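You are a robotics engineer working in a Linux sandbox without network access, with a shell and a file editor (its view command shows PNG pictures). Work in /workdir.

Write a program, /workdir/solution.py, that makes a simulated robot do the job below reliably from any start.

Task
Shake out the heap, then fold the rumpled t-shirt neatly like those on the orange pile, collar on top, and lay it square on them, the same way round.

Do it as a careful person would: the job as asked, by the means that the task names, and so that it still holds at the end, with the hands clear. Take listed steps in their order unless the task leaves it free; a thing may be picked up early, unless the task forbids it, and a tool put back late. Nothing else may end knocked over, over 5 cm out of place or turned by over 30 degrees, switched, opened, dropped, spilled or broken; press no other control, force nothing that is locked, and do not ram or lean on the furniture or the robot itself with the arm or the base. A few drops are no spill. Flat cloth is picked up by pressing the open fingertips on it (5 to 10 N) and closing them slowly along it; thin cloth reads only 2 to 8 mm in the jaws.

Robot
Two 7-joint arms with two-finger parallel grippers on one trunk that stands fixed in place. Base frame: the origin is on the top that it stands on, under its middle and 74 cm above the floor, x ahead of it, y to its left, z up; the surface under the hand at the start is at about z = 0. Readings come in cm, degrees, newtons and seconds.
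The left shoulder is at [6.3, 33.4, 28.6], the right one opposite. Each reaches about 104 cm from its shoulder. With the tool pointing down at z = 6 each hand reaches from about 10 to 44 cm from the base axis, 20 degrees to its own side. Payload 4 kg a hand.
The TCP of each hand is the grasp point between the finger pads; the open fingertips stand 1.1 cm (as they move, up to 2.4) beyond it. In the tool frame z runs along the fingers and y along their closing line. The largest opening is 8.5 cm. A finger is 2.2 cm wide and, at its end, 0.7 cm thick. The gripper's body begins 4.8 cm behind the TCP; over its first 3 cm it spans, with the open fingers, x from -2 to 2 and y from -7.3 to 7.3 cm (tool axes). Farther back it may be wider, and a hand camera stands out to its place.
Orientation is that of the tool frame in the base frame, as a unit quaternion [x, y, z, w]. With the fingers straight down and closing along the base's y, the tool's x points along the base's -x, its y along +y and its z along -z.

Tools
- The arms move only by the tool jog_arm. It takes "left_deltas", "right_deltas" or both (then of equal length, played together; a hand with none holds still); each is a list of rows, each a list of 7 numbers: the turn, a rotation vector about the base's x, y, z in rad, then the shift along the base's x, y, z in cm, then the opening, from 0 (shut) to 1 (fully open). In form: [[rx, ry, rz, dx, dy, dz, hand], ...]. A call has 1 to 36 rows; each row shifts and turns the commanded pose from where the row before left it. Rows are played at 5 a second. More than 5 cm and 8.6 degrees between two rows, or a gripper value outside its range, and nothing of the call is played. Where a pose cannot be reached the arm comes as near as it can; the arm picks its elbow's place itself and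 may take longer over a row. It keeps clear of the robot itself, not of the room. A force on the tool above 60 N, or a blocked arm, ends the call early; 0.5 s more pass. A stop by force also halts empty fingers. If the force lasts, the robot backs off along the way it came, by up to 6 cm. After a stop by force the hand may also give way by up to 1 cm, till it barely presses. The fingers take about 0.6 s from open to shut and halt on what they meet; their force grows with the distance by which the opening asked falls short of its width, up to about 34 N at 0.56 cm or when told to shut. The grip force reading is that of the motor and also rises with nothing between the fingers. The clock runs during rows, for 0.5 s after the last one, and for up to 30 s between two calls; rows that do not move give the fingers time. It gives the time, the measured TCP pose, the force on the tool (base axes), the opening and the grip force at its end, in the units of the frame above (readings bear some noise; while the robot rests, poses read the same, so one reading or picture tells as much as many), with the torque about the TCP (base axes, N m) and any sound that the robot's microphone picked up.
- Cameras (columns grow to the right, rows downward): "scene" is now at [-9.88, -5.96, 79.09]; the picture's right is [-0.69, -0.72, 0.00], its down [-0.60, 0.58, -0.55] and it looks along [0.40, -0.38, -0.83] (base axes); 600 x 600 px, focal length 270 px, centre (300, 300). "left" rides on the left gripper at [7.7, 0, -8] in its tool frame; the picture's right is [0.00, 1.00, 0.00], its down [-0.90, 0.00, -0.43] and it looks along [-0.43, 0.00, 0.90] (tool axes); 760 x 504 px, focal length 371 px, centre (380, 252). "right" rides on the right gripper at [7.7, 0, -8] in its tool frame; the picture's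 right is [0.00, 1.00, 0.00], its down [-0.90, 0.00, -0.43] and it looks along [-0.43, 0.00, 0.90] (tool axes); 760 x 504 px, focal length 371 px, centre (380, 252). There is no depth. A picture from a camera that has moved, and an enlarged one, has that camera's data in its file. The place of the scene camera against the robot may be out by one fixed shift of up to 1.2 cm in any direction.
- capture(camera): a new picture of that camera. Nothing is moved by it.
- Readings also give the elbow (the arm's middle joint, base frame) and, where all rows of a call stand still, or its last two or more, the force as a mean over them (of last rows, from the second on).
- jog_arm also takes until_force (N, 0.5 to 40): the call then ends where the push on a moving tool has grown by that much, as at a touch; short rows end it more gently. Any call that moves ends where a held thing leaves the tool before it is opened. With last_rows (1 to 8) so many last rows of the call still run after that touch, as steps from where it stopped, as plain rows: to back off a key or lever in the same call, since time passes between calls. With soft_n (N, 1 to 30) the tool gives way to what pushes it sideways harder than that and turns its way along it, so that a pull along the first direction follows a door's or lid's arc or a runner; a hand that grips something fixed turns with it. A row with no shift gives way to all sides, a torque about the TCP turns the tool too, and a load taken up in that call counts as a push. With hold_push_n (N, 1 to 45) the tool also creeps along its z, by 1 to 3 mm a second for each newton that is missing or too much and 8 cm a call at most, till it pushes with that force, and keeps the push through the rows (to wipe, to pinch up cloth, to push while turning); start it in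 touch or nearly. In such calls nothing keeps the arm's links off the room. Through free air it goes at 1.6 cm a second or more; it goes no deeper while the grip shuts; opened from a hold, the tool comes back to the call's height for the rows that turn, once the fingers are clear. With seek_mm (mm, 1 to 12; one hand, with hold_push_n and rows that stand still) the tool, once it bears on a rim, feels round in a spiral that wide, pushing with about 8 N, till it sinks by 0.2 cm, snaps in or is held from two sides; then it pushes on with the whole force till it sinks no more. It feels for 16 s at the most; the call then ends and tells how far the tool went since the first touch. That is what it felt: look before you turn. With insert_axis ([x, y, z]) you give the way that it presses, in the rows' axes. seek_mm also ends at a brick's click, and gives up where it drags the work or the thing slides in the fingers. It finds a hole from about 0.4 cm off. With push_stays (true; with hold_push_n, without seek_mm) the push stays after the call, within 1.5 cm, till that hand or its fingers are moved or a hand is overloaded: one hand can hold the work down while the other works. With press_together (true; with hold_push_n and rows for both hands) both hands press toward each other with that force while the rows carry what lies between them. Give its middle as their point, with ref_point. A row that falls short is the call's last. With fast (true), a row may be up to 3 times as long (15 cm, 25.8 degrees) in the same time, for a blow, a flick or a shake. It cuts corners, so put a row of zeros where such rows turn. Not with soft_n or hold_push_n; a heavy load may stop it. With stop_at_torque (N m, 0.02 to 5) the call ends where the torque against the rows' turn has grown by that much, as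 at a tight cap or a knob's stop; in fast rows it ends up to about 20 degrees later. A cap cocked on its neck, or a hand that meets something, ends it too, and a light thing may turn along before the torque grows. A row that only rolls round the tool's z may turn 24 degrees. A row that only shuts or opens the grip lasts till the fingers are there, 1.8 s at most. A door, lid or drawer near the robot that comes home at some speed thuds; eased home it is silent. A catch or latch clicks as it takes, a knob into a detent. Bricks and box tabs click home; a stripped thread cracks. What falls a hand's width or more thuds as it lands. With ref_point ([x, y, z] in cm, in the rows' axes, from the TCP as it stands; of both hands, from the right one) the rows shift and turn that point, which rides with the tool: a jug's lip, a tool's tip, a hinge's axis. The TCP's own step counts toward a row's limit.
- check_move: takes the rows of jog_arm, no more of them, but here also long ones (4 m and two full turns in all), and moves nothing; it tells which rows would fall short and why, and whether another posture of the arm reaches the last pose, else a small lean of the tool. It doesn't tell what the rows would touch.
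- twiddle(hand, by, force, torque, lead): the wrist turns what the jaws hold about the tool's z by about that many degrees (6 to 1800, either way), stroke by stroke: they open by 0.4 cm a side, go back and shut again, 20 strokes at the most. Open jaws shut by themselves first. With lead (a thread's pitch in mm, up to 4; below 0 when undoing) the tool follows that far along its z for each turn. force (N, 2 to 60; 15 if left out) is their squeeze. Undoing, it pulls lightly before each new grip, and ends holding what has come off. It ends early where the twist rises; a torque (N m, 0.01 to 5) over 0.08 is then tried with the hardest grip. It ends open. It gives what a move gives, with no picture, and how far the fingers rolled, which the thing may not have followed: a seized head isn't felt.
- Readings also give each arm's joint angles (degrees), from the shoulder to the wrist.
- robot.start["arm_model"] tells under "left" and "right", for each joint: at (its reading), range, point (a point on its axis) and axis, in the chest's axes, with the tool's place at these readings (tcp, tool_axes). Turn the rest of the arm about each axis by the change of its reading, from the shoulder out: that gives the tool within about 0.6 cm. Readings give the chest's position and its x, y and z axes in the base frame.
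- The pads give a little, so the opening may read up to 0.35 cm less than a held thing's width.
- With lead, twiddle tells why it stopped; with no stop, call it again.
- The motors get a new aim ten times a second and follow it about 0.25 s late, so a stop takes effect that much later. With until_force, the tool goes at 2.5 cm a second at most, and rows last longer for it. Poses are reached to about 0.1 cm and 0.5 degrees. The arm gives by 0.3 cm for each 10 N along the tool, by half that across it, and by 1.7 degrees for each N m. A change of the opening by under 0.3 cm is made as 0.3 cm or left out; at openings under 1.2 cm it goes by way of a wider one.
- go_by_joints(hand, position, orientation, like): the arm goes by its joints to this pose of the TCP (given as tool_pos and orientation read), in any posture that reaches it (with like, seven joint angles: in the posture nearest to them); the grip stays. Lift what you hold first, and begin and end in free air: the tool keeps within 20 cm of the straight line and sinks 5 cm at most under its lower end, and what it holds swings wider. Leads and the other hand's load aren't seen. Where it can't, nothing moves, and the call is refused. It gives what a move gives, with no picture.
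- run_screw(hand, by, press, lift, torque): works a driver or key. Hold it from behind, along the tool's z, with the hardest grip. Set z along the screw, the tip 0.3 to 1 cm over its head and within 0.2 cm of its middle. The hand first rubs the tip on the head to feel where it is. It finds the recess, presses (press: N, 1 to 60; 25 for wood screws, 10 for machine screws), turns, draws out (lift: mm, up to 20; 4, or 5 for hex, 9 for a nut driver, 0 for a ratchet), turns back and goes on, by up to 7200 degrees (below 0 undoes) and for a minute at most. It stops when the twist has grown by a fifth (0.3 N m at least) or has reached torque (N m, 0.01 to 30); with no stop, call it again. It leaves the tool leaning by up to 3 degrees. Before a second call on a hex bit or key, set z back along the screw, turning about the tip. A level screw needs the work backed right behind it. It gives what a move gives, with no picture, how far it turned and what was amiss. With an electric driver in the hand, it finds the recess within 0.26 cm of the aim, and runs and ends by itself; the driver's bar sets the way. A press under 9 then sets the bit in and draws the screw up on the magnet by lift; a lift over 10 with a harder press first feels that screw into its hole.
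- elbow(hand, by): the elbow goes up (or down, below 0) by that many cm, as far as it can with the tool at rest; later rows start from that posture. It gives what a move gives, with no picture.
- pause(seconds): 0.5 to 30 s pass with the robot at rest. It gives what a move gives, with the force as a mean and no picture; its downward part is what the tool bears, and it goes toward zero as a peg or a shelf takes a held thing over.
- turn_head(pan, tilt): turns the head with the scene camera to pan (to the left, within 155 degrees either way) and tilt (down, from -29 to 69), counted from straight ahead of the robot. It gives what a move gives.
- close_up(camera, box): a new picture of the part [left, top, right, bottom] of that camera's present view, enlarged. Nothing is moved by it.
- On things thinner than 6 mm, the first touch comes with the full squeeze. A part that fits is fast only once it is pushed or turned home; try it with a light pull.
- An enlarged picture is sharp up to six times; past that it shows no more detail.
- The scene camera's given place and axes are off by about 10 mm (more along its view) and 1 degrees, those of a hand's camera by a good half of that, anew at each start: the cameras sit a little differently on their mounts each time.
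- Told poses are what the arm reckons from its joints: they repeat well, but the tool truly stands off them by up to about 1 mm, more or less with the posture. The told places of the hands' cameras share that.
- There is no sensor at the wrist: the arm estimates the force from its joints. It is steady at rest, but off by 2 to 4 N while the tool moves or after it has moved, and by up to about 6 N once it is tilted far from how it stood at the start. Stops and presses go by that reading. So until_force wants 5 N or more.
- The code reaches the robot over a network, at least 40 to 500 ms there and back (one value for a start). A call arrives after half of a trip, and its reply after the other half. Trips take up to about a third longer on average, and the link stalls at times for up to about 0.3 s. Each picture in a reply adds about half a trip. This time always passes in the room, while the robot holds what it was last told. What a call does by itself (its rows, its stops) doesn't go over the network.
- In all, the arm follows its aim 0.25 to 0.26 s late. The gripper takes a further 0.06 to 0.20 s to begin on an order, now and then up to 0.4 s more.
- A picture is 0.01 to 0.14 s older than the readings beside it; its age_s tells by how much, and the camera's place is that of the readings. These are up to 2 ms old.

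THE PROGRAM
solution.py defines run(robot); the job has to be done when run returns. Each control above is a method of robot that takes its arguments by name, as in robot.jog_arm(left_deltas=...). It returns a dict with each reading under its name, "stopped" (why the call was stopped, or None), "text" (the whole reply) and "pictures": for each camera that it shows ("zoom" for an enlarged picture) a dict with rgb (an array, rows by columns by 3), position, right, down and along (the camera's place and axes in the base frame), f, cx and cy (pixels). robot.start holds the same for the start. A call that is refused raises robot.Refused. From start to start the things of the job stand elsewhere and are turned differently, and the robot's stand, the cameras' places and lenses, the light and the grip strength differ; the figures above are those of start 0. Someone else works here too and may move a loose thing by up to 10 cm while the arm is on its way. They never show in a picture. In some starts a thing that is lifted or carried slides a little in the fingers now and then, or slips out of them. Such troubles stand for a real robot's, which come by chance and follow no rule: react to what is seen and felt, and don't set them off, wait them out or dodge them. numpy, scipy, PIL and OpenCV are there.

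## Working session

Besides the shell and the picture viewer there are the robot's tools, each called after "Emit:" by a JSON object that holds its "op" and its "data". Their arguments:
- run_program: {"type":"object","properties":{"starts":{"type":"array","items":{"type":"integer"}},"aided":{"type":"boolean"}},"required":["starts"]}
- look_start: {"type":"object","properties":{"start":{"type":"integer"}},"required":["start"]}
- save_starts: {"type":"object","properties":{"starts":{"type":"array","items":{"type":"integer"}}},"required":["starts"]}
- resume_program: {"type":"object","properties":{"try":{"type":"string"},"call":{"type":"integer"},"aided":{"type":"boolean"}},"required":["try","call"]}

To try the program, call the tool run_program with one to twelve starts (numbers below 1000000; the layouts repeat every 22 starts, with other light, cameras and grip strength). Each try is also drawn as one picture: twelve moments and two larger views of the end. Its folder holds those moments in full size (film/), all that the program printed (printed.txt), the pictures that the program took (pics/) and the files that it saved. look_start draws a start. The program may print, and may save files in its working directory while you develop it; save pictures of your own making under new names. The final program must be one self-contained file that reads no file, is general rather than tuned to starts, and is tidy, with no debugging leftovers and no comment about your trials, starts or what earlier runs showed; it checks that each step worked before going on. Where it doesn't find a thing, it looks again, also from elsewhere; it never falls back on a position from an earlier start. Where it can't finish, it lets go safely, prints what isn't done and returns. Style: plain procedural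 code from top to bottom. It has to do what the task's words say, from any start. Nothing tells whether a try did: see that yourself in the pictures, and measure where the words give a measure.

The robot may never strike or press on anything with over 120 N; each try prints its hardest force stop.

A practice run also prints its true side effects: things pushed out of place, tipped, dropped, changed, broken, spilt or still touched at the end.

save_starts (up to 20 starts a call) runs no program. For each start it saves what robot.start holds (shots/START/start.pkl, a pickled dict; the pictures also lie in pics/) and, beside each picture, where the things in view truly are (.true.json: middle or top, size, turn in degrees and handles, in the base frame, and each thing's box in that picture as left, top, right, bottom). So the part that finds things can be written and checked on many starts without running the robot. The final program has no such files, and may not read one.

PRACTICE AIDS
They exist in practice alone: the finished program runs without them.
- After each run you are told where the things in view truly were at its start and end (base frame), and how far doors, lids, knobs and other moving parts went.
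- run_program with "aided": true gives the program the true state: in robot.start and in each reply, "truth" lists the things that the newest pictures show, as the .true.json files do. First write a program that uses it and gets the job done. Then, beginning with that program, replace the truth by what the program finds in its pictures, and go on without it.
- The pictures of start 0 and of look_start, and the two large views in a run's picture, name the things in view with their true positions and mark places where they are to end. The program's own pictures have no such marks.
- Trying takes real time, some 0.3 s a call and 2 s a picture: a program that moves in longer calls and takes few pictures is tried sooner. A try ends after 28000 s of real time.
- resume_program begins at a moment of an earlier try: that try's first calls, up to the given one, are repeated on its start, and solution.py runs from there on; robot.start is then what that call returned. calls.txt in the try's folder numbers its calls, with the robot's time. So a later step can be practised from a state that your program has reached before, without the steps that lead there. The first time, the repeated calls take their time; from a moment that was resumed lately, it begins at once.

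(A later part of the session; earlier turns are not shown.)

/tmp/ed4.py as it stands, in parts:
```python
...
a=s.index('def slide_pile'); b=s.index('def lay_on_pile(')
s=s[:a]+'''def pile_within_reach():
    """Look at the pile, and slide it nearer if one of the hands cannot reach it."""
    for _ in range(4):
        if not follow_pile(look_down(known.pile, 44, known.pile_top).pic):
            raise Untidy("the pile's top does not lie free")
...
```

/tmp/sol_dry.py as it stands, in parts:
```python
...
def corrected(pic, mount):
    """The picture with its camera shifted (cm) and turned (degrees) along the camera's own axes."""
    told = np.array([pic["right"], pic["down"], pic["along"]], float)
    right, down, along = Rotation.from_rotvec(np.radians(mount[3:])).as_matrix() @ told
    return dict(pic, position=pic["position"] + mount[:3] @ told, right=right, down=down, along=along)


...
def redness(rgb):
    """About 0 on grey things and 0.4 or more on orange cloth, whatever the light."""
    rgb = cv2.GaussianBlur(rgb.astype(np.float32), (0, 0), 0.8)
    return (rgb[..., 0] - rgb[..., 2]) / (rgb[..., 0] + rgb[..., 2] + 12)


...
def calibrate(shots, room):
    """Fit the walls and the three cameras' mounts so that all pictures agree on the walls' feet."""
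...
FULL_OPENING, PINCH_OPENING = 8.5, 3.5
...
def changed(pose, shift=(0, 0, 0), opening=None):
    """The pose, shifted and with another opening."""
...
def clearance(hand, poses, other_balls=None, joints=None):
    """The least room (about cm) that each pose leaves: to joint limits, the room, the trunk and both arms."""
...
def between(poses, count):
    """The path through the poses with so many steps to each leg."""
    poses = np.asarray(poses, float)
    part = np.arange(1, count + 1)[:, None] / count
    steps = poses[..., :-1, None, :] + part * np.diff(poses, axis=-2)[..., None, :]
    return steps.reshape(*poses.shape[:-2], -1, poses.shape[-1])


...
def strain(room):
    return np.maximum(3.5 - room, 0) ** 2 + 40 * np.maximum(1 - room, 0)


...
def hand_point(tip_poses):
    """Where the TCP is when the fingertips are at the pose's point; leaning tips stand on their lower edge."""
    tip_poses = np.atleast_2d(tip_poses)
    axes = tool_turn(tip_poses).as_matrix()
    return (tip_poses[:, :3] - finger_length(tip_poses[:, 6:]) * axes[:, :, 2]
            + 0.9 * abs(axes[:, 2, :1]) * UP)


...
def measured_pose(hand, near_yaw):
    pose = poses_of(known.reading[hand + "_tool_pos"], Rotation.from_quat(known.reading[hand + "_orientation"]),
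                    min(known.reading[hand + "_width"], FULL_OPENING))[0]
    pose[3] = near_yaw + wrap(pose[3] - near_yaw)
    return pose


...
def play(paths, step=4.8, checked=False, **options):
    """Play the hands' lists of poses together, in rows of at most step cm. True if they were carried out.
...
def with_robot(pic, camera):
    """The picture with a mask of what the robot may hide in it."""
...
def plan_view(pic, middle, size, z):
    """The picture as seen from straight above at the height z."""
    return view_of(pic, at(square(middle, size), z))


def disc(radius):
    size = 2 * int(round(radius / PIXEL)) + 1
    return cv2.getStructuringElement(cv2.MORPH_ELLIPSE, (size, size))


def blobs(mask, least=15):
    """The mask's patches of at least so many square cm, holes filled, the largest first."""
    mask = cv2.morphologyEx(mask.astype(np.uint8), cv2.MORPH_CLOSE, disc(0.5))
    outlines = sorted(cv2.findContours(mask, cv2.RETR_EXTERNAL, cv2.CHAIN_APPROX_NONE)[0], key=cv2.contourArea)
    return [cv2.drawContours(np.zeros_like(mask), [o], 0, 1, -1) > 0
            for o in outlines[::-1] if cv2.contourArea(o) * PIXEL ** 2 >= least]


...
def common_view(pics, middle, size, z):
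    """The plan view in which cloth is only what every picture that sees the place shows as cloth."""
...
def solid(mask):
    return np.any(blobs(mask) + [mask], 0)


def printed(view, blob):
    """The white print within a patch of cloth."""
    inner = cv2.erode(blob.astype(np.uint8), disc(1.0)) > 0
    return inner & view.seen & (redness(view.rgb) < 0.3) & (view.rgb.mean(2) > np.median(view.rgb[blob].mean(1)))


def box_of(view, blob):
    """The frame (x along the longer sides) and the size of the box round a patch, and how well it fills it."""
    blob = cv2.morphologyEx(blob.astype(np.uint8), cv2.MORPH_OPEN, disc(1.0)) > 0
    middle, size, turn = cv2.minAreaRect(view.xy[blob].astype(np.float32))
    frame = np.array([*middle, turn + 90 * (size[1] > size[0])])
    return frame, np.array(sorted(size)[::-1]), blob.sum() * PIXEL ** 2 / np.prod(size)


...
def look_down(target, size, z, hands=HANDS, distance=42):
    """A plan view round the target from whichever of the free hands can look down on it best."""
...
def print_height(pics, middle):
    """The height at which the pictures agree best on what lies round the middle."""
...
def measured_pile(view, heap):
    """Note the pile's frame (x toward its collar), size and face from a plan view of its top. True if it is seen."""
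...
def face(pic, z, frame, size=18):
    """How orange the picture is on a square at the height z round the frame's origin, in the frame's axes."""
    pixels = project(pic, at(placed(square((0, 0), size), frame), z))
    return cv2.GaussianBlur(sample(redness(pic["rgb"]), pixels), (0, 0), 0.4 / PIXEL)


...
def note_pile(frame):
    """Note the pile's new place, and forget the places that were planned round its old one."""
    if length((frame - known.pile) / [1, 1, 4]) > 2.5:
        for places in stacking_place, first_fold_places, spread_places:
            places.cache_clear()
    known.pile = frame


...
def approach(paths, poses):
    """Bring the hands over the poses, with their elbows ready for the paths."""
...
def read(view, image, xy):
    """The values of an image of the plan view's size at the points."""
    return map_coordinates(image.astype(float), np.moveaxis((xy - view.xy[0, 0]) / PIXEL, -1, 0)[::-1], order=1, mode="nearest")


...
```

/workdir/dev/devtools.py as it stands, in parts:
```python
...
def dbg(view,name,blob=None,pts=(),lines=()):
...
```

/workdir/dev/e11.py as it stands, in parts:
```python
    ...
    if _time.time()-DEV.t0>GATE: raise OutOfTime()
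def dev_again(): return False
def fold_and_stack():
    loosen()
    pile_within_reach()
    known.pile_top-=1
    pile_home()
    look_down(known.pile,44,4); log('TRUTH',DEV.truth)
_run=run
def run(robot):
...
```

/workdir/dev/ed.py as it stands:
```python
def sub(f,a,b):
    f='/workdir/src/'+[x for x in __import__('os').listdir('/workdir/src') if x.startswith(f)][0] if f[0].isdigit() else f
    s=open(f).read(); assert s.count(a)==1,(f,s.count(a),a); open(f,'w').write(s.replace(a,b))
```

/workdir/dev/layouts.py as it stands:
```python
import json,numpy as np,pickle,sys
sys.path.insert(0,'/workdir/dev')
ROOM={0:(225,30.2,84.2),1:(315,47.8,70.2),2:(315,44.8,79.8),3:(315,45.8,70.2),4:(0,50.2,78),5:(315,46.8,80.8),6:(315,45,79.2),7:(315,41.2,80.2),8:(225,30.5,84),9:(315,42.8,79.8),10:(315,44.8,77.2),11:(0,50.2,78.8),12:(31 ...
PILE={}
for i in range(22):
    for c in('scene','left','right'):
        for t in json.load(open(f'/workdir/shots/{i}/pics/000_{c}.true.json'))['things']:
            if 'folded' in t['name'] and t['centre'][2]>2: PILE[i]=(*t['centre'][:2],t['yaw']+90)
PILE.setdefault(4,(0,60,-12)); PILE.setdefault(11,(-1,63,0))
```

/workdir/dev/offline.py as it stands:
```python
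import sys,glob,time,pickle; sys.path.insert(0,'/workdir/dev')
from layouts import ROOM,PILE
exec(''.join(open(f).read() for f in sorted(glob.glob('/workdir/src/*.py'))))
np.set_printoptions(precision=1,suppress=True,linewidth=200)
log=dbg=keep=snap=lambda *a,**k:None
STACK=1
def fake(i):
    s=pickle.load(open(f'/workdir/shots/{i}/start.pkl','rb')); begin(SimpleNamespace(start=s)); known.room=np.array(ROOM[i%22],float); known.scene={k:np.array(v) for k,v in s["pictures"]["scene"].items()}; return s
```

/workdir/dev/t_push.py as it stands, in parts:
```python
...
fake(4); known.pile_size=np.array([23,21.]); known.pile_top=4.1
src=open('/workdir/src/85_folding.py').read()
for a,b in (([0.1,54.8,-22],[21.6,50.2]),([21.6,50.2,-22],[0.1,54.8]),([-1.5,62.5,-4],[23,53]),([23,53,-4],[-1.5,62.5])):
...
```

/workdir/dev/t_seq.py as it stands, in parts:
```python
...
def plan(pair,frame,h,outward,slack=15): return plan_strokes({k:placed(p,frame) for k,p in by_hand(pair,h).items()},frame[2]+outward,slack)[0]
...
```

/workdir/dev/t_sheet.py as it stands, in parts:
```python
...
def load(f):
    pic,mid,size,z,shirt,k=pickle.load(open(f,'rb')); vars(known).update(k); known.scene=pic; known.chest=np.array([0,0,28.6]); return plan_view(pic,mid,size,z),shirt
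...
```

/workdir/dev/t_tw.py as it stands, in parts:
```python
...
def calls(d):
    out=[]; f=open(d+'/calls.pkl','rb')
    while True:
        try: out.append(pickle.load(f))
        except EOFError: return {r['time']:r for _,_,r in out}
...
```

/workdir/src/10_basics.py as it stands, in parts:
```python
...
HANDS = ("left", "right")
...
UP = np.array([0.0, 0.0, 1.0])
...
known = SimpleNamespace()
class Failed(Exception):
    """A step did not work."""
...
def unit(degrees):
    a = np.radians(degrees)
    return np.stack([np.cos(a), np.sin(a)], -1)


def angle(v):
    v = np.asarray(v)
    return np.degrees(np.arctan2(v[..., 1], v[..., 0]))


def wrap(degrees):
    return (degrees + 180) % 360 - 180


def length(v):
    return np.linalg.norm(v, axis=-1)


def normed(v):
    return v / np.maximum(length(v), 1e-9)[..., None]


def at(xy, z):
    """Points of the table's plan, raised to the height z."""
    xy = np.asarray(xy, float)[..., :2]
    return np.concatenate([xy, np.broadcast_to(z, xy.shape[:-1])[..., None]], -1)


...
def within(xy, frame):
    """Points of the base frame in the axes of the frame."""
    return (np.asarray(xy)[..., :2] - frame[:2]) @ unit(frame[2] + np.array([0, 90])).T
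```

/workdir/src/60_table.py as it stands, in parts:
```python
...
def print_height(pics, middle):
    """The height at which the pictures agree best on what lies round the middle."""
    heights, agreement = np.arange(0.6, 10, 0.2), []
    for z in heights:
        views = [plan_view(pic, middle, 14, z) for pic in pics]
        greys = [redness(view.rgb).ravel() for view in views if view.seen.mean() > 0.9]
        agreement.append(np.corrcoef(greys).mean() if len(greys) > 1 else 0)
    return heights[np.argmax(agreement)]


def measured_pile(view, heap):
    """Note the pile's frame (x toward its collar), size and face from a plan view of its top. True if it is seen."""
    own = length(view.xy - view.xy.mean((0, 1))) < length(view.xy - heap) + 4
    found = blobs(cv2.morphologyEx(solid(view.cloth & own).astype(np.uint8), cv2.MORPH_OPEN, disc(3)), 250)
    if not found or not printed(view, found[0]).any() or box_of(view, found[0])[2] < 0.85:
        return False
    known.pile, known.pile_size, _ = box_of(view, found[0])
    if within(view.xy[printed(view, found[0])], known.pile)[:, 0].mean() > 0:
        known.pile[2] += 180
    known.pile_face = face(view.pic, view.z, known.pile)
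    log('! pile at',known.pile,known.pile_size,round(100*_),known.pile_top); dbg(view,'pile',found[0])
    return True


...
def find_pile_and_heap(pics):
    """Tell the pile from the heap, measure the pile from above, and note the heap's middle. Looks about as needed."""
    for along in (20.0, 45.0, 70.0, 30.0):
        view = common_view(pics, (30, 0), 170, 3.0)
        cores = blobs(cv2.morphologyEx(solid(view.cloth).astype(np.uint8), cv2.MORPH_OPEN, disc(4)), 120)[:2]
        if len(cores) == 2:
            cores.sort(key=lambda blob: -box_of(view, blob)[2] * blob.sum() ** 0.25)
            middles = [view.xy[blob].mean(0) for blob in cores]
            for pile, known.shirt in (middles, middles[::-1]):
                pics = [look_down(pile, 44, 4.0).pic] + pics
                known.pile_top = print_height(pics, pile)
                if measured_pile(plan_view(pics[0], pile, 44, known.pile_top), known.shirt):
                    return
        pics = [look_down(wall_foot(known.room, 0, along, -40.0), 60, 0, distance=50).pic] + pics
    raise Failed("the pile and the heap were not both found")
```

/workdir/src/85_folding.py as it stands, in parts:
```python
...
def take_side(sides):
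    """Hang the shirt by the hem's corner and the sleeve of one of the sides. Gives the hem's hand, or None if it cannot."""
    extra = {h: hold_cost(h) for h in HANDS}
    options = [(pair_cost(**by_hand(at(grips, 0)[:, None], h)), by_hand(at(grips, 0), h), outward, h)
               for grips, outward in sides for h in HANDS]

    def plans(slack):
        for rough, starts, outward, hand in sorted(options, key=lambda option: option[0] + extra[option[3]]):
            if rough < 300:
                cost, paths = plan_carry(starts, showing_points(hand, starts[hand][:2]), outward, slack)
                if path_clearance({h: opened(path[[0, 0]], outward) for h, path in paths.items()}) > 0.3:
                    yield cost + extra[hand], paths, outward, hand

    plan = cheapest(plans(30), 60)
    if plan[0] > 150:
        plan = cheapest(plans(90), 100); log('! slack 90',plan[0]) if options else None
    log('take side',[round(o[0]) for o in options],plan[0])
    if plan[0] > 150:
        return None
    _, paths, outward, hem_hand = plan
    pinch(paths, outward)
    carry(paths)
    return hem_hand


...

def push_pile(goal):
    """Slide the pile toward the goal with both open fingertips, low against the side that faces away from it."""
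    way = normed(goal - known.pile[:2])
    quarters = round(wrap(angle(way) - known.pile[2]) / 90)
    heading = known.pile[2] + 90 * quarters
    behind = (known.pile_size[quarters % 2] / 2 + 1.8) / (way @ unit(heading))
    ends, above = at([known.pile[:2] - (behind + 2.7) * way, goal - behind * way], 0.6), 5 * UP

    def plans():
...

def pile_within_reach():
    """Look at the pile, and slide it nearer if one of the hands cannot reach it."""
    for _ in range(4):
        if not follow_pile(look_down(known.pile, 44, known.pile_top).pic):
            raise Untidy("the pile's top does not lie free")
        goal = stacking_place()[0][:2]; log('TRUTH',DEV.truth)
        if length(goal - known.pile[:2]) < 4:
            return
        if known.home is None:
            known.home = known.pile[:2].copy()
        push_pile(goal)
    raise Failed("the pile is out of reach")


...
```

View /workdir/view/m.png

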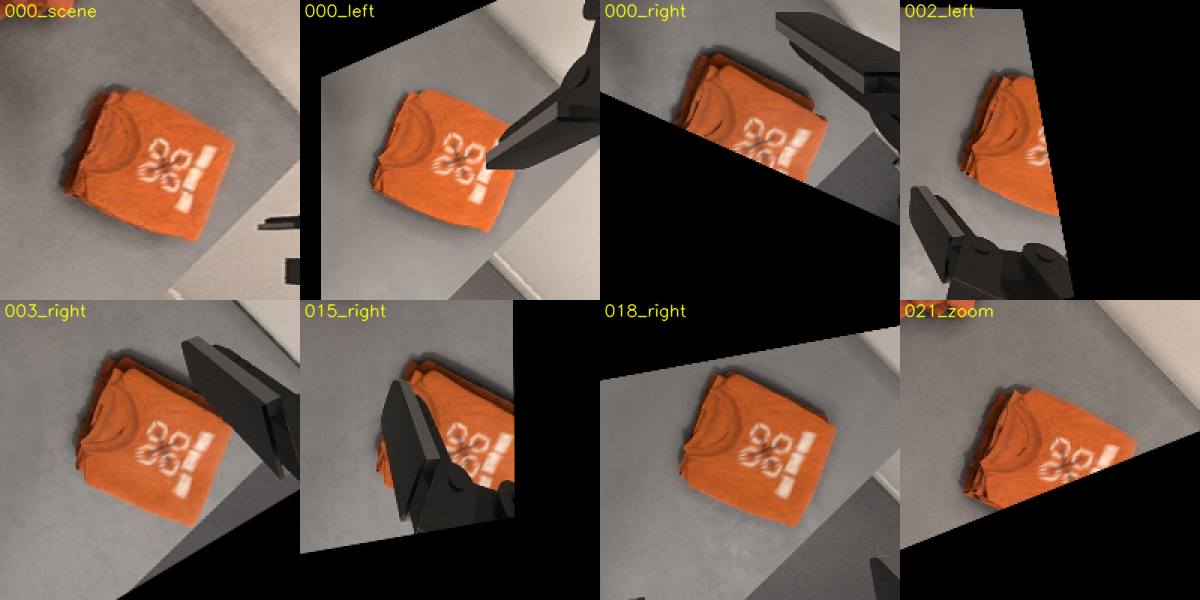

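```bash
cd /workdir; cat > /tmp/e1.py <<'E'
exec(open('/workdir/dev/ed.py').read())
sub('60','''    """The height at which the pictures agree best on what lies round the middle."""
    heights, agreement = np.arange(0.6, 10, 0.2), []
    for z in heights:
        views = [plan_view(pic, middle, 14, z) for pic in pics]
        greys = [redness(view.rgb).ravel() for view in views if view.seen.mean() > 0.9]
        agreement.append(np.corrcoef(greys).mean() if len(greys) > 1 else 0)
    return heights[np.argmax(agreement)]
''','''    """The height at which the other pictures agree best with the first on the print round the middle; None if they don't."""
    heights = np.arange(0.6, 10, 0.2)
    agreement = np.zeros(len(heights))
    for i, z in enumerate(heights):
        first, *others = [plan_view(pic, middle, 14, z) for pic in pics]
        for view in others:
            both = first.seen & view.seen
            if both.mean() > 0.3:
                likeness = np.corrcoef(*(redness(v.rgb)[both] for v in (first, view)))[0, 1]
                agreement[i] += both.mean() * max(0, likeness) ** 2
    log('height',heights[agreement.argmax()],agreement.max())
    return heights[agreement.argmax()] if agreement.max() > 0.4 and agreement[0] < 0.7 * agreement.max() else None
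''')
sub('60','''                if measured_pile(plan_view(''','''                if known.pile_top and measured_pile(plan_view(''')
E
python3 /tmp/e1.py
cat > dev/t_height.py <<'E'
exec(open('/workdir/dev/offline.py').read())
import json,os,re
from PIL import Image
def log(*a):
    if a[0]=='height': print('   ',round(a[1],1),round(a[2],2),end='')
def loadpic(p):
    pic={k:np.array(v) if isinstance(v,list) else v for k,v in json.load(open(p[:-4]+'.json')).items()}; pic['rgb']=np.array(Image.open(p).convert('RGB')); return pic
for d in sys.argv[1:]:
    i=int(d.split('start')[-1]); fake(i%22); ps=sorted(glob.glob(d+'/pics/*.png')); f=open(d+'/calls.pkl','rb')
    shots=[(p.split('_')[-1][:-4],None) for p in ps[:3]]; shots=[(c,with_robot(loadpic(p),c)) for (c,_),p in zip(shots,ps)]; ps=ps[3:]
    for l in open(d+'/log.txt'):
        if l.startswith('! pile at'): break
        m=re.match(r'\[(\d+) (\w+)',l)
        if not m: continue
        if m[2]=='capture':
            c=l.split("'")[3]
            while not ps[0].endswith(c+'.png'): ps.pop(0)
            shots.append((c,with_robot(loadpic(ps.pop(0)),c)))
        else:
            known.reading=pickle.load(f)[2]
            for h in HANDS: known.pose[h]=measured_pose(h,0)
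    known.room,known.mount=calibrate(shots[:9],known.room)
    pics=[corrected(p,known.mount[c]) for c,p in shots][::-1]
    view=common_view(pics[len(pics)-9:],(30,0),170,3.0)
    cores=blobs(cv2.morphologyEx(solid(view.cloth).astype(np.uint8),cv2.MORPH_OPEN,disc(4)),120)[:2]
    mids=sorted([view.xy[b].mean(0) for b in cores],key=lambda m:length(m-PILE[i%22][:2]))
    print(d[-11:],len(shots),l.split()[-1],mids[0],end='')
    print(' ->',print_height(pics,mids[0]),end=''); print(' heap ->',print_height(pics,mids[-1]),flush=True)
E
export OMP_NUM_THREADS=1; (timeout 200 python3 dev/t_height.py runs/021_start5[2-9] runs/021_start6* > /tmp/a.txt 2>&1 &) ; timeout 200 python3 dev/t_height.py runs/021_start4* runs/021_start5[01] runs/020_start{0,4,8,11,14} 2>&1 | tail -20; cat /tmp/a.txt
```

```text
021_start47 10 4.000000000000001 [34.  40.9]    3.8 4.27 -> 3.800000000000001    0.8 2.67 heap -> None
021_start48 10 4.400000000000001 [ 0.7 55. ]    4.2 3.62 -> 4.200000000000001    0.6 0.0 heap -> None
021_start50 10 3.800000000000001 [38.  42.9]    3.6 4.62 -> 3.600000000000001    0.6 0.0 heap -> None
021_start51 10 3.800000000000001 [39.  45.7]    3.8 3.94 -> 3.800000000000001    0.6 2.82 heap -> None
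/020_start0 10 4.400000000000001 [ 49.7 -26.2]    4.0 4.38 -> 4.000000000000001    0.6 2.78 heap -> None
/020_start4 10 4.400000000000001 [ 0.3 55. ]    4.2 3.72 -> 4.200000000000001    0.6 0.0 heap -> None
/020_start8 10 4.000000000000001 [ 54.7 -24.9]    4.0 3.64 -> 4.000000000000001    9.8 0.59 heap -> 9.800000000000002
020_start11 10 3.600000000000001 [-1.7 62.1]    3.4 3.45 -> 3.400000000000001    0.6 0.0 heap -> None
020_start14 10 4.200000000000001 [ 54.9 -20.7]    3.6 2.67 -> 3.600000000000001    0.6 0.0 heap -> None
021_start52 11 0.6 [ 50.  -25.7]    0.6 3.06 -> None    0.6 0.0 heap -> None
021_start55 10 4.000000000000001 [-1.2 61.7]    4.0 4.01 -> 4.000000000000001    0.6 0.0 heap -> None
021_start56 10 4.600000000000001 [37.6 37.7]    4.4 4.78 -> 4.400000000000001    0.6 0.0 heap -> None
021_start57 10 4.200000000000001 [46.  39.7]    4.0 4.17 -> 4.000000000000001    0.8 3.14 heap -> None
021_start58 10 3.600000000000001 [ 55.2 -21.2]    4.0 3.78 -> 4.000000000000001    9.8 1.65 heap -> 9.800000000000002
021_start59 10 4.200000000000001 [39.7 40.6]    4.2 4.64 -> 4.200000000000001    9.8 1.8 heap -> None
021_start62 10 4.000000000000001 [ 47.3 -26.7]    3.8 4.8 -> 3.800000000000001    0.6 0.0 heap -> None
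021_start64 10 4.000000000000001 [45. 40.]    1.6 4.16 -> None    0.6 2.13 heap -> None
```

```bash
cd /workdir; cat > /tmp/e2.py <<'E'
exec(open('/workdir/dev/ed.py').read())
sub('60','''def measured_pile(view, heap):
    """Note the pile's frame (x toward its collar), size and face from a plan view of its top. True if it is seen."""
''','''def pile_in(view, heap):
    """The pile's frame (x toward its collar) and size in a plan view of its top; None if it is not seen."""
''')
sub('60','''        return False
    known.pile, known.pile_size, _ = box_of(view, found[0])
    if within(view.xy[printed(view, found[0])], known.pile)[:, 0].mean() > 0:
        known.pile[2] += 180
    known.pile_face = face(view.pic, view.z, known.pile)
    log('! pile at',known.pile,known.pile_size,round(100*_),known.pile_top); dbg(view,'pile',found[0])
    return True
''','''        return None
    frame, size, _ = box_of(view, found[0])
    frame[2] += 180 * (within(view.xy[printed(view, found[0])], frame)[:, 0].mean() > 0)
    dbg(view,'pile',found[0])
    return frame, size
''')
sub('60','''                pics = [look_down(pile, 44, 4.0).pic] + pics
                known.pile_top = print_height(pics, pile)
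                if known.pile_top and measured_pile(plan_view(pics[0], pile, 44, known.pile_top), known.shirt):
                    return
''','''                view = look_down(pile, 44, 4.0)
                pics, rough = [view.pic] + pics, pile_in(view, known.shirt)
                top = rough and print_height(pics, rough[0])
                found = top and pile_in(plan_view(view.pic, pile, 44, top), known.shirt)
                if found:
                    known.pile, known.pile_size = found
                    known.pile_top, known.pile_face = top, face(view.pic, top, known.pile)
                    log('! pile at',known.pile,known.pile_size,known.pile_top)
                    return
''')
sub('60','plan_view(pic, middle, 14, z) for pic in pics]\n        for view','plan_view(pic, middle, 13, z) for pic in pics]\n        for view')
E
python3 /tmp/e2.py
python3 - <<'E'
s=open('/workdir/dev/t_height.py').read()
s=s[:s.index("    print(' ->'")]+"    r=pile_in(plan_view(pics[0],mids[0],44,4.0),mids[-1]); print(r[0],end=''); print(' ->',print_height(pics,r[0]),flush=True)\n"
open('/workdir/dev/t_height.py','w').write(s)
E
export OMP_NUM_THREADS=1; (timeout 200 python3 dev/t_height.py runs/021_start5[2-9] runs/021_start6* runs/019_start* > /tmp/a.txt 2>&1 &) ; timeout 200 python3 dev/t_height.py runs/021_start4* runs/021_start5[01] runs/020_start* 2>&1 | tail -20; sleep 3; cat /tmp/a.txt
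```

```text
021_start47 10 4.000000000000001 [34.  40.9][ 34.6  40.9 316. ]    3.8 4.35 -> 3.800000000000001
021_start48 10 4.400000000000001 [ 0.7 55. ][ -0.   55.  337.4]    4.2 3.65 -> 4.200000000000001
021_start50 10 3.800000000000001 [38.  42.9][ 38.2  43.4 288.4]    3.6 4.56 -> 3.600000000000001
021_start51 10 3.800000000000001 [39.  45.7][ 39.   45.7 332.4]    3.8 3.97 -> 3.800000000000001
/020_start0 10 4.400000000000001 [ 49.7 -26.2][ 49.7 -25.9 230.2]    4.0 4.36 -> 4.000000000000001
/020_start1 10 4.200000000000001 [32.9 38.9][ 33.   38.8 317.5]    4.2 2.92 -> 4.200000000000001
020_start10 10 3.800000000000001 [32.4 40.7][ 32.6  40.8 310.6]    4.0 3.59 -> 4.000000000000001
020_start11 10 3.600000000000001 [-1.7 62.1][ -1.5  62.5 355.2]    3.4 3.27 -> 3.400000000000001
020_start12 10 4.000000000000001 [37.4 37.4][ 37.6  37.  313.5]    4.0 5.0 -> 4.000000000000001
020_start14 10 4.200000000000001 [ 54.9 -20.7][ 54.9 -20.6 225. ]    3.6 2.67 -> 3.600000000000001
020_start17 10 4.200000000000001 [31.7 39.6][ 31.7  39.7 311.2]    4.2 3.73 -> 4.200000000000001
020_start19 10 3.400000000000001 [35.3 35.4][ 35.5  35.2 301. ]    3.4 3.86 -> 3.400000000000001
020_start21 10 4.000000000000001 [34.8 38.4][ 35.   38.6 301. ]    4.0 4.72 -> 4.000000000000001
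/020_start3 10 4.000000000000001 [34.  41.2][ 34.7  40.7 318.4]    4.0 4.08 -> 4.000000000000001
/020_start4 10 4.400000000000001 [ 0.3 55. ][ -0.4  55.  338.2]    4.2 3.77 -> 4.200000000000001
/020_start8 10 4.000000000000001 [ 54.7 -24.9][ 54.8 -24.8 202.6]    4.0 3.66 -> 4.000000000000001
021_start52 11 0.6 [ 50.  -25.7][ 54.6 -25.4 201.8]    3.2 3.53 -> 3.200000000000001
021_start55 10 4.000000000000001 [-1.2 61.7][ -1.4  62.2 355.2]    4.0 3.76 -> 4.000000000000001
021_start56 10 4.600000000000001 [37.6 37.7][ 37.5  37.2 315. ]    4.4 4.77 -> 4.400000000000001
021_start57 10 4.200000000000001 [46.  39.7][ 42.3  43.4 326.3]    4.2 3.01 -> 4.200000000000001
021_start58 10 3.600000000000001 [ 55.2 -21.2][ 55.3 -20.4 225. ]    4.0 3.64 -> 4.000000000000001
021_start59 10 4.200000000000001 [39.7 40.6][ 39.5  40.8 323.1]    4.2 4.6 -> 4.200000000000001
021_start62 10 4.000000000000001 [ 47.3 -26.7][ 47.7 -26.4 226. ]    3.8 4.63 -> 3.800000000000001
021_start64 10 4.000000000000001 [45. 40.][ 40.6  44.4 321.3]    4.0 3.69 -> 4.000000000000001
Traceback (most recent call last):
  File "/workdir/dev/t_height.py", line 9, in <module>
    i=int(d.split('start')[-1]); fake(i%22); ps=sorted(glob.glob(d+'/pics/*.png')); f=open(d+'/calls.pkl','rb')
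                                                                                      ~~~~^^^^^^^^^^^^^^^^^^^^^
FileNotFoundError: [Errno 2] No such file or directory: 'runs/019_start19/calls.pkl'
```

```bash
cd /workdir; cat > /tmp/e3.py <<'E'
exec(open('/workdir/dev/ed.py').read())
s=open('/workdir/src/85_folding.py').read()
a,b=s.index('def push_pile'),s.index('def pile_within_reach')
s=s[:a]+'''def plan_push(goal):
    """(cost, hand, path) to slide the pile to the goal with both open fingertips, low against the middle of its far side."""
    way = normed(goal - known.pile[:2])
    quarters = round(wrap(angle(way) - known.pile[2]) / 90)
    heading = known.pile[2] + 90 * quarters
    behind = (known.pile_size[quarters % 2] / 2 + 1.8) / (way @ unit(heading))
    ends, plans = at([known.pile[:2] - (behind + 2.7) * way, goal - behind * way], 0.6), []
    for hand, first, last in product(HANDS, (5, 10, 20), (10, 20, 30)):
        facing = angle(ends.mean(0) - known.shoulder[hand])
        poses = np.c_[ends, [facing + wrap(heading - facing)] * 2, np.outer([first, last], unit(heading)), [FULL_OPENING] * 2]
        poses = np.vstack([poses[0], between(poses, 6)])
        poses[:, :3] = hand_point(poses)
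        plans.append((strain(clearance(hand, changed(poses, 2.5 * UP))).max() - 0.1 * first, hand, poses))
    return min(plans, key=lambda plan: plan[0])


def push_pile(goal):
    """Slide the pile toward the goal, and note how far the hand got."""
    cost, hand, path = plan_push(goal)
    log('! push',round(cost),hand,known.pile,'->',goal,path[0],path[-1])
    if cost > 200:
        raise Failed("no hand can get behind the pile")
    approach({hand: changed(path, 5 * UP)}, {hand: changed(path[0], 2.5 * UP)})
    play({hand: [changed(path[0], 5 * UP), path[0]]}, 3.0)
    note_pile(np.array([*goal, known.pile[2]]))
    try:
        play({hand: path[1:]}, 1.5)
    finally:
        known.pile[:2] += (known.pose[hand] - path[-1])[:2]
    log('   pushed',known.reading[hand+'_force'])
    back = changed(known.pose[hand], at(2.5 * normed((path[0] - path[-1])[:2]), 1))
    play({hand: [back, changed(back, 9 * UP)]})


'''+s[b:]
open('/workdir/src/85_folding.py','w').write(s)
E
python3 /tmp/e3.py; cat > /tmp/t2.py <<'E'
exec(open('/workdir/dev/offline.py').read())
for i,cases in ((4,[([-0,55,336.8],[20.2,46.4]),([20,47.3,341.8],[0,55]),([20,46.4,336.8],[0,55]),([21,45,330],[0,55]),([20,48,348],[0,55]),([-0.9,52.1,353.8],[0,55])]),(11,[([-1.4,62.2,355.2],[23.8,55.6]),([23.4,57.5,358.2],[-1.4,62.2]),([23.4,54.5,350],[-1.4,62.2]),([23.4,58.5,365],[-1.4,62.2])])):
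    fake(i); known.pile_size=np.array([22.8,20.7]); known.pile_top=4.1
    for p,g in cases:
        known.pile=np.array(p,float); c,h,path=plan_push(np.array(g,float)); print(i,p,g,round(c),h,path[0],path[-1],clearance(h,changed(path,2.5*UP)))
E
python3 /tmp/t2.py; grep -A14 "! push" runs/021_start55/log.txt | grep -e push -e slid -e "! pile" -e FAILED | cut -c1-220
```

```text
4 [0, 55, 336.8] [20.2, 46.4] 53 left [-15.   61.4   1.9 -23.2  18.4  -7.9   8.5] [  7.6  51.8   2.  -23.2  27.6 -11.8   8.5] [ 0.3  0.7  0.7  0.6  0.5  0.3 -0.1]
4 [20, 47.3, 341.8] [0, 55] 72 left [ 35.   41.5   1.8 161.8  -9.5   3.1   8.5] [ 12.9  50.1   2.  161.8 -28.5   9.4   8.5] [ 1.9  1.7  1.6  1.3  0.9  0.4 -0.4]
4 [20, 46.4, 336.8] [0, 55] 123 left [ 35.   40.    1.9 156.8 -18.4   7.9   8.5] [ 12.6  49.6   2.  156.8 -27.6  11.8   8.5] [-1.5  0.9  0.8  0.7  0.4 -0.1 -1.5]
4 [21, 45, 330] [0, 55] 217 left [ 35.7  38.    1.9 150.  -17.3  10.    8.5] [ 12.4  49.    2.  150.  -26.   15.    8.5] [-1.7  1.1  1.   0.8  0.3 -0.7 -3.3]
4 [20, 48, 348] [0, 55] 56 left [ 35.3  42.7   1.8 168.   -9.8   2.1   8.5] [ 13.1  50.5   2.  168.  -29.3   6.2   8.5] [ 1.3  1.3  1.2  1.1  0.8  0.5 -0.1]
4 [-0.9, 52.1, 353.8] [0, 55] 437 right [-5.4 37.6  1.8 83.8  0.5  5.   8.5] [-3.7 43.   1.8 83.8  1.1  9.9  8.5] [-7.1 -6.8 -6.6 -6.3 -6.  -5.8 -5.5]
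11 [-1.4, 62.2, 355.2] [23.8, 55.6] 4 left [-17.1  66.3   1.8  -4.8   5.   -0.4   8.5] [10.6 59.   1.8 -4.8 10.  -0.8  8.5] [1.5 2.3 2.5 2.5 2.5 2.5 2.2]
11 [23.4, 57.5, 358.2] [-1.4, 62.2] 5 left [ 39.3  54.5   1.8 178.2  -5.    0.2   8.5] [ 11.9  59.7   1.8 178.2 -10.    0.3   8.5] [1.2 2.5 2.5 2.5 2.5 2.5 2.5]
11 [23.4, 54.5, 350] [-1.4, 62.2] 3 left [ 38.8  49.7   1.8 170.   -4.9   0.9   8.5] [ 11.5  58.2   1.8 170.   -9.8   1.7   8.5] [1.8 2.5 2.5 2.5 2.5 2.5 2.3]
11 [23.4, 58.5, 365] [-1.4, 62.2] 9 left [ 39.6  56.1   1.8 185.   -5.   -0.4   8.5] [ 12.2  60.2   1.8 185.  -10.   -0.9   8.5] [0.9 2.5 2.5 2.5 2.5 2.5 2.5]
! push 3 left [ -1.4  62.2 355.2] -> [23.8 55.6] [-17.1  66.3   1.8  -4.8   5.   -0.4   8.5] [10.6 59.   1.8 -4.8 10.  -0.8  8.5]
   pushed [1.0, -1.4, -0.8]
! pile 99 [-0.3  1.7] 3.0
! push 14 left [ 23.4  57.5 358.2] -> [-1.4 62.2] [ 39.3  54.6   1.8 178.2  -5.    0.2   8.5] [ 12.   59.7   1.8 178.2 -10.    0.3   8.5]
   pushed [0.1, -1.8, 1.2]
! slid 99 [ -1.4  62.3 358.2] [ -0.9  61.6 362.2]
! push 4 left [ -1.1  61.5 362.2] -> [23.9 53.6] [-17.2  66.6   1.8   2.2   5.    0.2   8.5] [ 9.9 57.8  2.   2.2 30.   1.2  8.5]
   pushed [-6.4, -1.7, 12.5]
! pile 99 [-0.3  2.5] 1.0
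! push 9 left [ 23.3  56.1 363.2] -> [-1.1 61.5] [ 39.4  54.2   2.4 183.2  -4.5  -8.3   8.5] [ 12.4  60.2   2.4 183.2  -9.5  -8.6   8.5]
   pushed [2.3, -1.1, 1.1]
! slid 99 [ -1.1  61.6 363.2] [ -3.3  57.7 377.2]
! push 254 left [ -3.3  57.7 377.2] -> [-1.1 61.5] [-14.1  41.1   2.4  17.2   7.1  -6.2   8.5] [-10.7  47.2   2.4  17.2  11.9  -4.7   8.5]
   pushed [0.6, -2.9, 0.1]
! slid 99 [ -1.1  61.6 377.2] [ -1.9  58.6 374.2]
! push 323 right [ -1.9  58.6 374.2] -> [-1.1 61.5] [ -4.4  42.7   2.4 104.2 -10.2   7.7   8.5] [ -2.9  48.1   2.5 104.2 -12.7  17.4   8.5]
FAILED no clear way for the hands ['pile_home', 'push_pile', 'approach', 'make_way', 'travel']
! push 323 right [ -1.9  58.6 374.2] -> [-1.1 61.5] [ -4.4  42.7   2.4 104.2 -10.2   7.7   8.5] [ -2.9  48.1   2.5 104.2 -12.7  17.4   8.5]
FAILED no clear way for the hands ['pile_home', 'push_pile', 'approach', 'make_way', 'travel']
! push 323 right [ -1.9  58.6 374.2] -> [-1.1 61.5] [ -4.4  42.7   2.4 104.2 -10.2   7.7   8.5] [ -2.9  48.1   2.5 104.2 -12.7  17.4   8.5]
FAILED no clear way for the hands ['fold_and_stack', 'fold_and_stack', 'retried', 'pile_home', 'push_pile', 'approach', 'make_way', 'travel']
! push 323 right [ -1.9  58.6 374.2] -> [-1.1 61.5] [ -4.4  42.7   2.4 104.2 -10.2   7.7   8.5] [ -2.9  48.1   2.5 104.2 -12.7  17.4   8.5]
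```

```bash
cd /workdir; for d in runs/020_* runs/021_*; do grep -h -e "! packet" -e "! done" -e "! strip" $d/log.txt | sed "s|^|${d#runs/} |" | cut -c1-120; done; python3 dev/t_st.py 020 021 | cut -c1-260 | head -20
```

```text
020_start0 ! strip [15.4 22.3] wide 21.3 len 47.9 shoulders [46.7 45.2]
020_start0 ! packet [23.6 20.8] 89 87 [0.7 0.5] 1.0
020_start0 ! done 93 [-0.5 -0.5] -3.0 beyond 1.1
020_start0 ! done 96 [0.  0.2] -1.0 beyond 1.2
020_start1 ! strip [18.6 21.6] wide 21.1 len 45.8 shoulders [44.9 45.7]
020_start1 ! packet [24.7 22.1] 90 74 [ 2.3 -1.2] 1.0
020_start1 ! done 91 [-1.5 -0. ] -8.0 beyond 2.0
020_start10 ! strip [20.1 20.5] wide 21.3 len 45.5 shoulders [43.6 44.7]
020_start10 ! strip [19.9 21. ] wide 21.7 len 45.3 shoulders [42.9 44.8]
020_start10 ! strip [19.8 21.3] wide 22.2 len 44.6 shoulders [42.3 44.6]
020_start10 ! strip [18.6 21.4] wide 21.6 len 48.6 shoulders [46.6 47.8]
020_start10 ! packet [24.5 21. ] 92 92 [ 0.5 -1. ] -1.0
020_start10 ! done 96 [-0.5 -0. ] 2.0 beyond 1.7
020_start10 ! done 97 [-0.2 -1. ] 1.0 beyond 1.9
020_start11 ! strip [19.7 19.7] wide 20.8 len 48.1 shoulders [48.1 45.8]
020_start11 ! packet [23.2 21.3] 93 88 [0.1 1.2] -3.0
020_start11 ! done 72 [-0.6 -1. ] -5.0 beyond 1.9
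020_start17 ! strip [20.3 20.5] wide 21.5 len 46.4 shoulders [45.4 45.1]
020_start17 ! strip [20.3 20.5] wide 21.4 len 45.9 shoulders [44.2 45.3]
020_start17 ! packet [23.1 21.2] 93 89 [0.5 0.3] 1.0
020_start17 ! done 90 [-0.2 -0.8] 0.0 beyond 1.9
020_start17 ! done 96 [0.7 0. ] 2.0 beyond 1.8
020_start19 ! strip [15.9 22.3] wide 22.7 len 47.3 shoulders [46.1 43.9]
020_start19 ! packet [24.  23.5] 92 96 [0.3 1. ] -2.0
020_start19 ! done 98 [-0.5 -0.3] 1.0 beyond 1.6
020_start19 ! done 97 [-0.7  0.8] -1.0 beyond 1.7
020_start21 ! strip [19.3 21.8] wide 22.2 len 47.4 shoulders [46.6 44.9]
020_start21 ! strip [19.3 21.7] wide 21.9 len 46.7 shoulders [46.7 44.4]
020_start21 ! packet [23.  22.5] 90 80 [1.5 0.8] 1.0
020_start21 ! done 86 [ 0.7 -0.8] -2.0 beyond 1.6
020_start21 ! done 96 [2.2 0.9] 4.0 beyond 1.7
020_start3 ! strip [17.  21.9] wide 21.6 len 49.0 shoulders [47.7 46.4]
020_start3 ! packet [23.5 22.1] 92 81 [2.  0.6] -3.0
020_start3 ! done 67 [-0.4 -1. ] -7.0 beyond 1.1
020_start4 ! strip [20.2 17.7] wide 20.8 len 46.2 shoulders [44.3 46.2]
020_start4 ! packet [26.1 20.9] 88 93 [-1.2 -0.1] 5.0
020_start4 ! done 74 [-0.4 -1. ] -6.0 beyond 2.5
021_start47 ! strip [19.  20.6] wide 21.0 len 45.8 shoulders [44.1 45.2]
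021_start47 ! strip [18.5 21.8] wide 22.3 len 44.6 shoulders [43.4 44.4]
021_start47 ! packet [23.8 23.2] 84 45 [-3.7 15.2] -26.0
021_start47 ! strip [19.1 20.8] wide 21.1 len 47.6 shoulders [47.  44.4]
021_start47 ! packet [25.  22.9] 91 95 [0.8 1. ] -3.0
021_start47 ! packet [24.9 22.9] 91 95 [0.8 1. ] -3.0
021_start47 ! packet [24.9 22.9] 91 95 [0.8 1. ] -3.0
021_start47 ! done 95 [-1.3 -0.3] 0.0 beyond 3.1
021_start48 ! strip [18.6 20.3] wide 20.5 len 47.0 shoulders [44.9 47. ]
021_start48 ! packet [22.7 21.4] 90 78 [ 0.8 -0.4] 6.0
021_start48 ! done 82 [-0.6 -1.4] -12.0 beyond 1.6
021_start50 ! strip [18.8 19.5] wide 20.5 len 46.8 shoulders [43.4 46.7]
021_start50 ! packet [22.9 20.5] 92 89 [0.8 0.5] -1.0
021_start50 ! done 94 [ 0.3 -0.2] 1.0 beyond 1.5
021_start51 ! strip [19.4 18.7] wide 20.3 len 48.2 shoulders [47.7 47. ]
021_start51 ! packet [21.7 20.9] 96 49 [2.8 1.1] -4.0
021_start52 ! strip [20.9 21.5] wide 22.0 len 46.3 shoulders [44.6 44.8]
021_start52 ! packet [23.5 22.7] 93 91 [ 0.2 -0.8] -2.0
021_start52 ! done 88 [-0.2 -0.5] 1.0 beyond 5.1
021_start55 ! strip [19.7 19.3] wide 20.3 len 47.8 shoulders [46.7 47.5]
021_start55 ! packet [23.5 21.4] 93 87 [ 1.2 -0.1] -4.0
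021_start55 ! done 85 [-0.8 -0.7] -3.0 beyond 0.9
021_start56 ! strip [19.4 22.6] wide 22.6 len 47.7 shoulders [46.8 46. ]
021_start56 ! packet [23.3 23.3] 91 63 [2.5 0.1] -4.0
021_start56 ! done 74 [ 0.  -0.5] 2.0 beyond 2.9
021_start57 ! strip [17.9 21.9] wide 21.7 len 48.9 shoulders [47.3 47.2]
021_start57 ! packet [24.4 21.5] 94 96 [ 1. -0.] -1.0
021_start57 ! done 98 [-0.8 -0.5] -2.0 beyond 2.0
021_start58 ! strip [19.2 23.3] wide 23.7 len 47.9 shoulders [46.6 45.6]
021_start58 ! strip [19.2 23.5] wide 23.3 len 48.0 shoulders [46.1 44.4]
021_start58 ! packet [24.1 23.6] 91 97 [-0.8  0.4] 6.0
021_start58 ! done 98 [0.3 0.2] -1.0 beyond 2.6
021_start62 ! strip [19.4 20.2] wide 20.7 len 47.1 shoulders [45.5 47.1]
021_start62 ! packet [24.1 21.7] 93 86 [ 0.8 -1.5] 1.0
021_start62 ! done 95 [-1.   0.3] -1.0 beyond 2.1
021_start64 ! strip [19.1 22.2] wide 22.2 len 48.2 shoulders [46.7 47.3]
021_start64 ! packet [20.7 22.2] 89 46 [-12.    1.3] 1.0
20/0 93 [-0.5 -0.5] -3.0 beyond 1.1 | vs pile 96 [0.2 0.3] 1.0 | pile err [-0.1 -0.2] 3 x[1.1 -1.3] y[-1.3 -0.9] size 18.6 18.8 turn 1 neck [10.8  0.7] top 8.5
20/1 91 [-1.5 -0. ] -8.0 beyond 2.0 | vs pile 91 [ 0.9 -2.2] -9.0 | pile err [-0.2 -0.3] 3 x[-1.0 -2.5] y[-1.7 1.4] size 21.9 23.3 turn -11 neck [10.2 -2.6] top 7.8
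20/10 96 [-0.5 -0. ] 2.0 beyond 1.7 | vs pile 96 [ 0.  -1.2] 1.0 | pile err [ 0.2 -0.2] 1 x[0.3 -1.1] y[-1.6 -0.8] size 21.6 21.3 turn -8 neck [10.6 -0. ] top 7.4
20/17 90 [-0.2 -0.8] 0.0 beyond 1.9 | vs pile 97 [ 0.3 -0.5] 2.0 | pile err [0.1 0. ] 1 x[1.4 -0.8] y[-0.0 0.4] size 20.4 20.6 turn -0 neck [10.5 -0.6] top 8.2
20/19 98 [-0.5 -0.3] 1.0 beyond 1.6 | vs pile 97 [-0.2  0.5] -2.0 | pile err [-0.6 -0.2] 3 x[-0.2 -2.1] y[-1.9 1.1] size 20.7 23.9 turn -13 neck [10.9  1.3] top 7.9
20/21 86 [ 0.7 -0.8] -2.0 beyond 1.6 | vs pile 96 [2.2 1.2] 5.0 | pile err [-0.1  0. ] 1 x[1.1 -0.1] y[-1.7 -0.3] size 20.9 21.3 turn -5 neck [11.8  2.4] top 9.2
21/47 95 [-1.3 -0.3] 0.0 beyond 3.1 | vs pile 95 [-0.4  0.8] -4.0 | pile err [-0.3  0.1] 5 x[-1.4 -1.0] y[-0.5 1.9] size 21.5 20.4 turn -9 neck [10.6 -0.3] top 8.4
21/48 82 [-0.6 -1.4] -12.0 beyond 1.6 | vs pile 90 [ 0.3 -2. ] -5.0 | pile err [ 0.  -0.2] 1 x[0.9 -0.6] y[-1.4 -0.1] size 21.5 21.0 turn -8 neck [10.9 -3.5] top 8.1
21/50 94 [ 0.3 -0.2] 1.0 beyond 1.5 | vs pile 94 [1.  0.3] 1.0 | pile err [-0.1  0. ] 3 x[0.9 -2.6] y[-1.6 -0.4] size 20.9 22.7 turn -11 neck [12.2 -0.6] top 8.1
21/52 88 [-0.2 -0.5] 1.0 beyond 5.1 | vs pile 87 [-0.  -1.2] -1.0 | pile err [ 6.  -0.4] 1 x[-3.5 -4.2] y[-0.0 1.6] size 22.6 23.1 turn -1 neck [ 4.4 -0.1] top 7.7
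21/55 85 [-0.8 -0.7] -3.0 beyond 0.9 | vs pile 97 [ 0.5 -0.5] -5.0 | pile err [-0.3 -0.1] 3 x[1.0 -1.7] y[-1.2 0.8] size 20.1 21.5 turn -5 neck [11.2 -0.7] top 7.7
21/56 74 [ 0.  -0.5] 2.0 beyond 2.9 | vs pile 96 [ 3.  -0.5] -5.0 | pile err [-0.3 -0.3] -1 x[1.6 -0.3] y[-0.2 2.0] size 21.4 23.7 turn -1 neck [12.9 -3.2] top 8.2
21/57 98 [-0.8 -0.5] -2.0 beyond 2.0 | vs pile 98 [ 0.2 -0.5] -3.0 | pile err [ 0.1 -0.1] 2 x[0.2 -2.3] y[-1.7 0.8] size 19.3 21.4 turn -1 neck [10.7 -0.6] top 7.7
21/58 98 [0.3 0.2] -1.0 beyond 2.6 | vs pile 97 [-0.5  0.5] 4.0 | pile err [0.1 0.1] 3 x[0.6 -0.3] y[0.1 0.5] size 23.1 20.2 turn -1 neck [10.4  2.7] top 8.8
21/62 95 [-1.   0.3] -1.0 beyond 2.1 | vs pile 92 [-0.4 -1.7] -4.0 | pile err [-0.2 -0.1] 2 x[0.0 -1.8] y[-0.4 0.9] size 19.5 21.7 turn -4 neck [11.1 -1.3] top 7.7
[{'name': 'orange club t-shirt', 'centre': [49.0, -26.1, 5.3], 'corners': [[63.6, -25.8, 5.4], [50.0, -11.8, 6.6], [33.3, -25.7, 5.1], [49.5, -41.7, 4.2]], 'top_z': 7.7, 'own_corners': [[47.1, -39.8, 5.5], [39.1, -31.0, 4.8], [48.1, -32.3, 5.3], [44.7, -29.9, 
```

```bash
cd /workdir; for r in 012 013 014 015 016 017 018 019 020 021; do n=$(ls -d runs/${r}_* 2>/dev/null | wc -l); echo -n "$r n=$n: "; for d in runs/${r}_*; do [ -f $d/log.txt ] && grep -o "t=[0-9.]* wall=[0-9]*/[0-9]*" $d/log.txt | tail -1 | sed 's/t=//; s/ wall=[0-9]*\// /' | awk '{printf "%.1f ", $2/$1}'; done; echo; done
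```

```text
012 n=1: 
013 n=1: 
014 n=12: 11.0 10.8 11.2 11.9 12.0 11.4 11.1 11.7 11.8 10.7 10.8 12.1 
015 n=12: 10.8 10.7 10.2 9.4 10.4 10.0 11.3 10.3 10.9 9.7 10.5 10.7 
016 n=12: 8.8 10.3 10.6 9.9 9.6 10.9 9.2 9.8 9.6 9.5 10.0 9.1 
017 n=12: 6.0 11.5 10.2 8.1 13.3 11.0 10.1 10.4 12.9 11.9 11.2 12.0 
018 n=1: 
019 n=1: 
020 n=12: 10.1 9.8 9.6 9.1 9.9 9.2 9.4 9.5 8.7 9.3 9.9 8.9 
021 n=12: 10.0 8.3 10.4 9.6 10.1 8.4 10.1 10.8 9.3 11.3 11.4 9.8 
```

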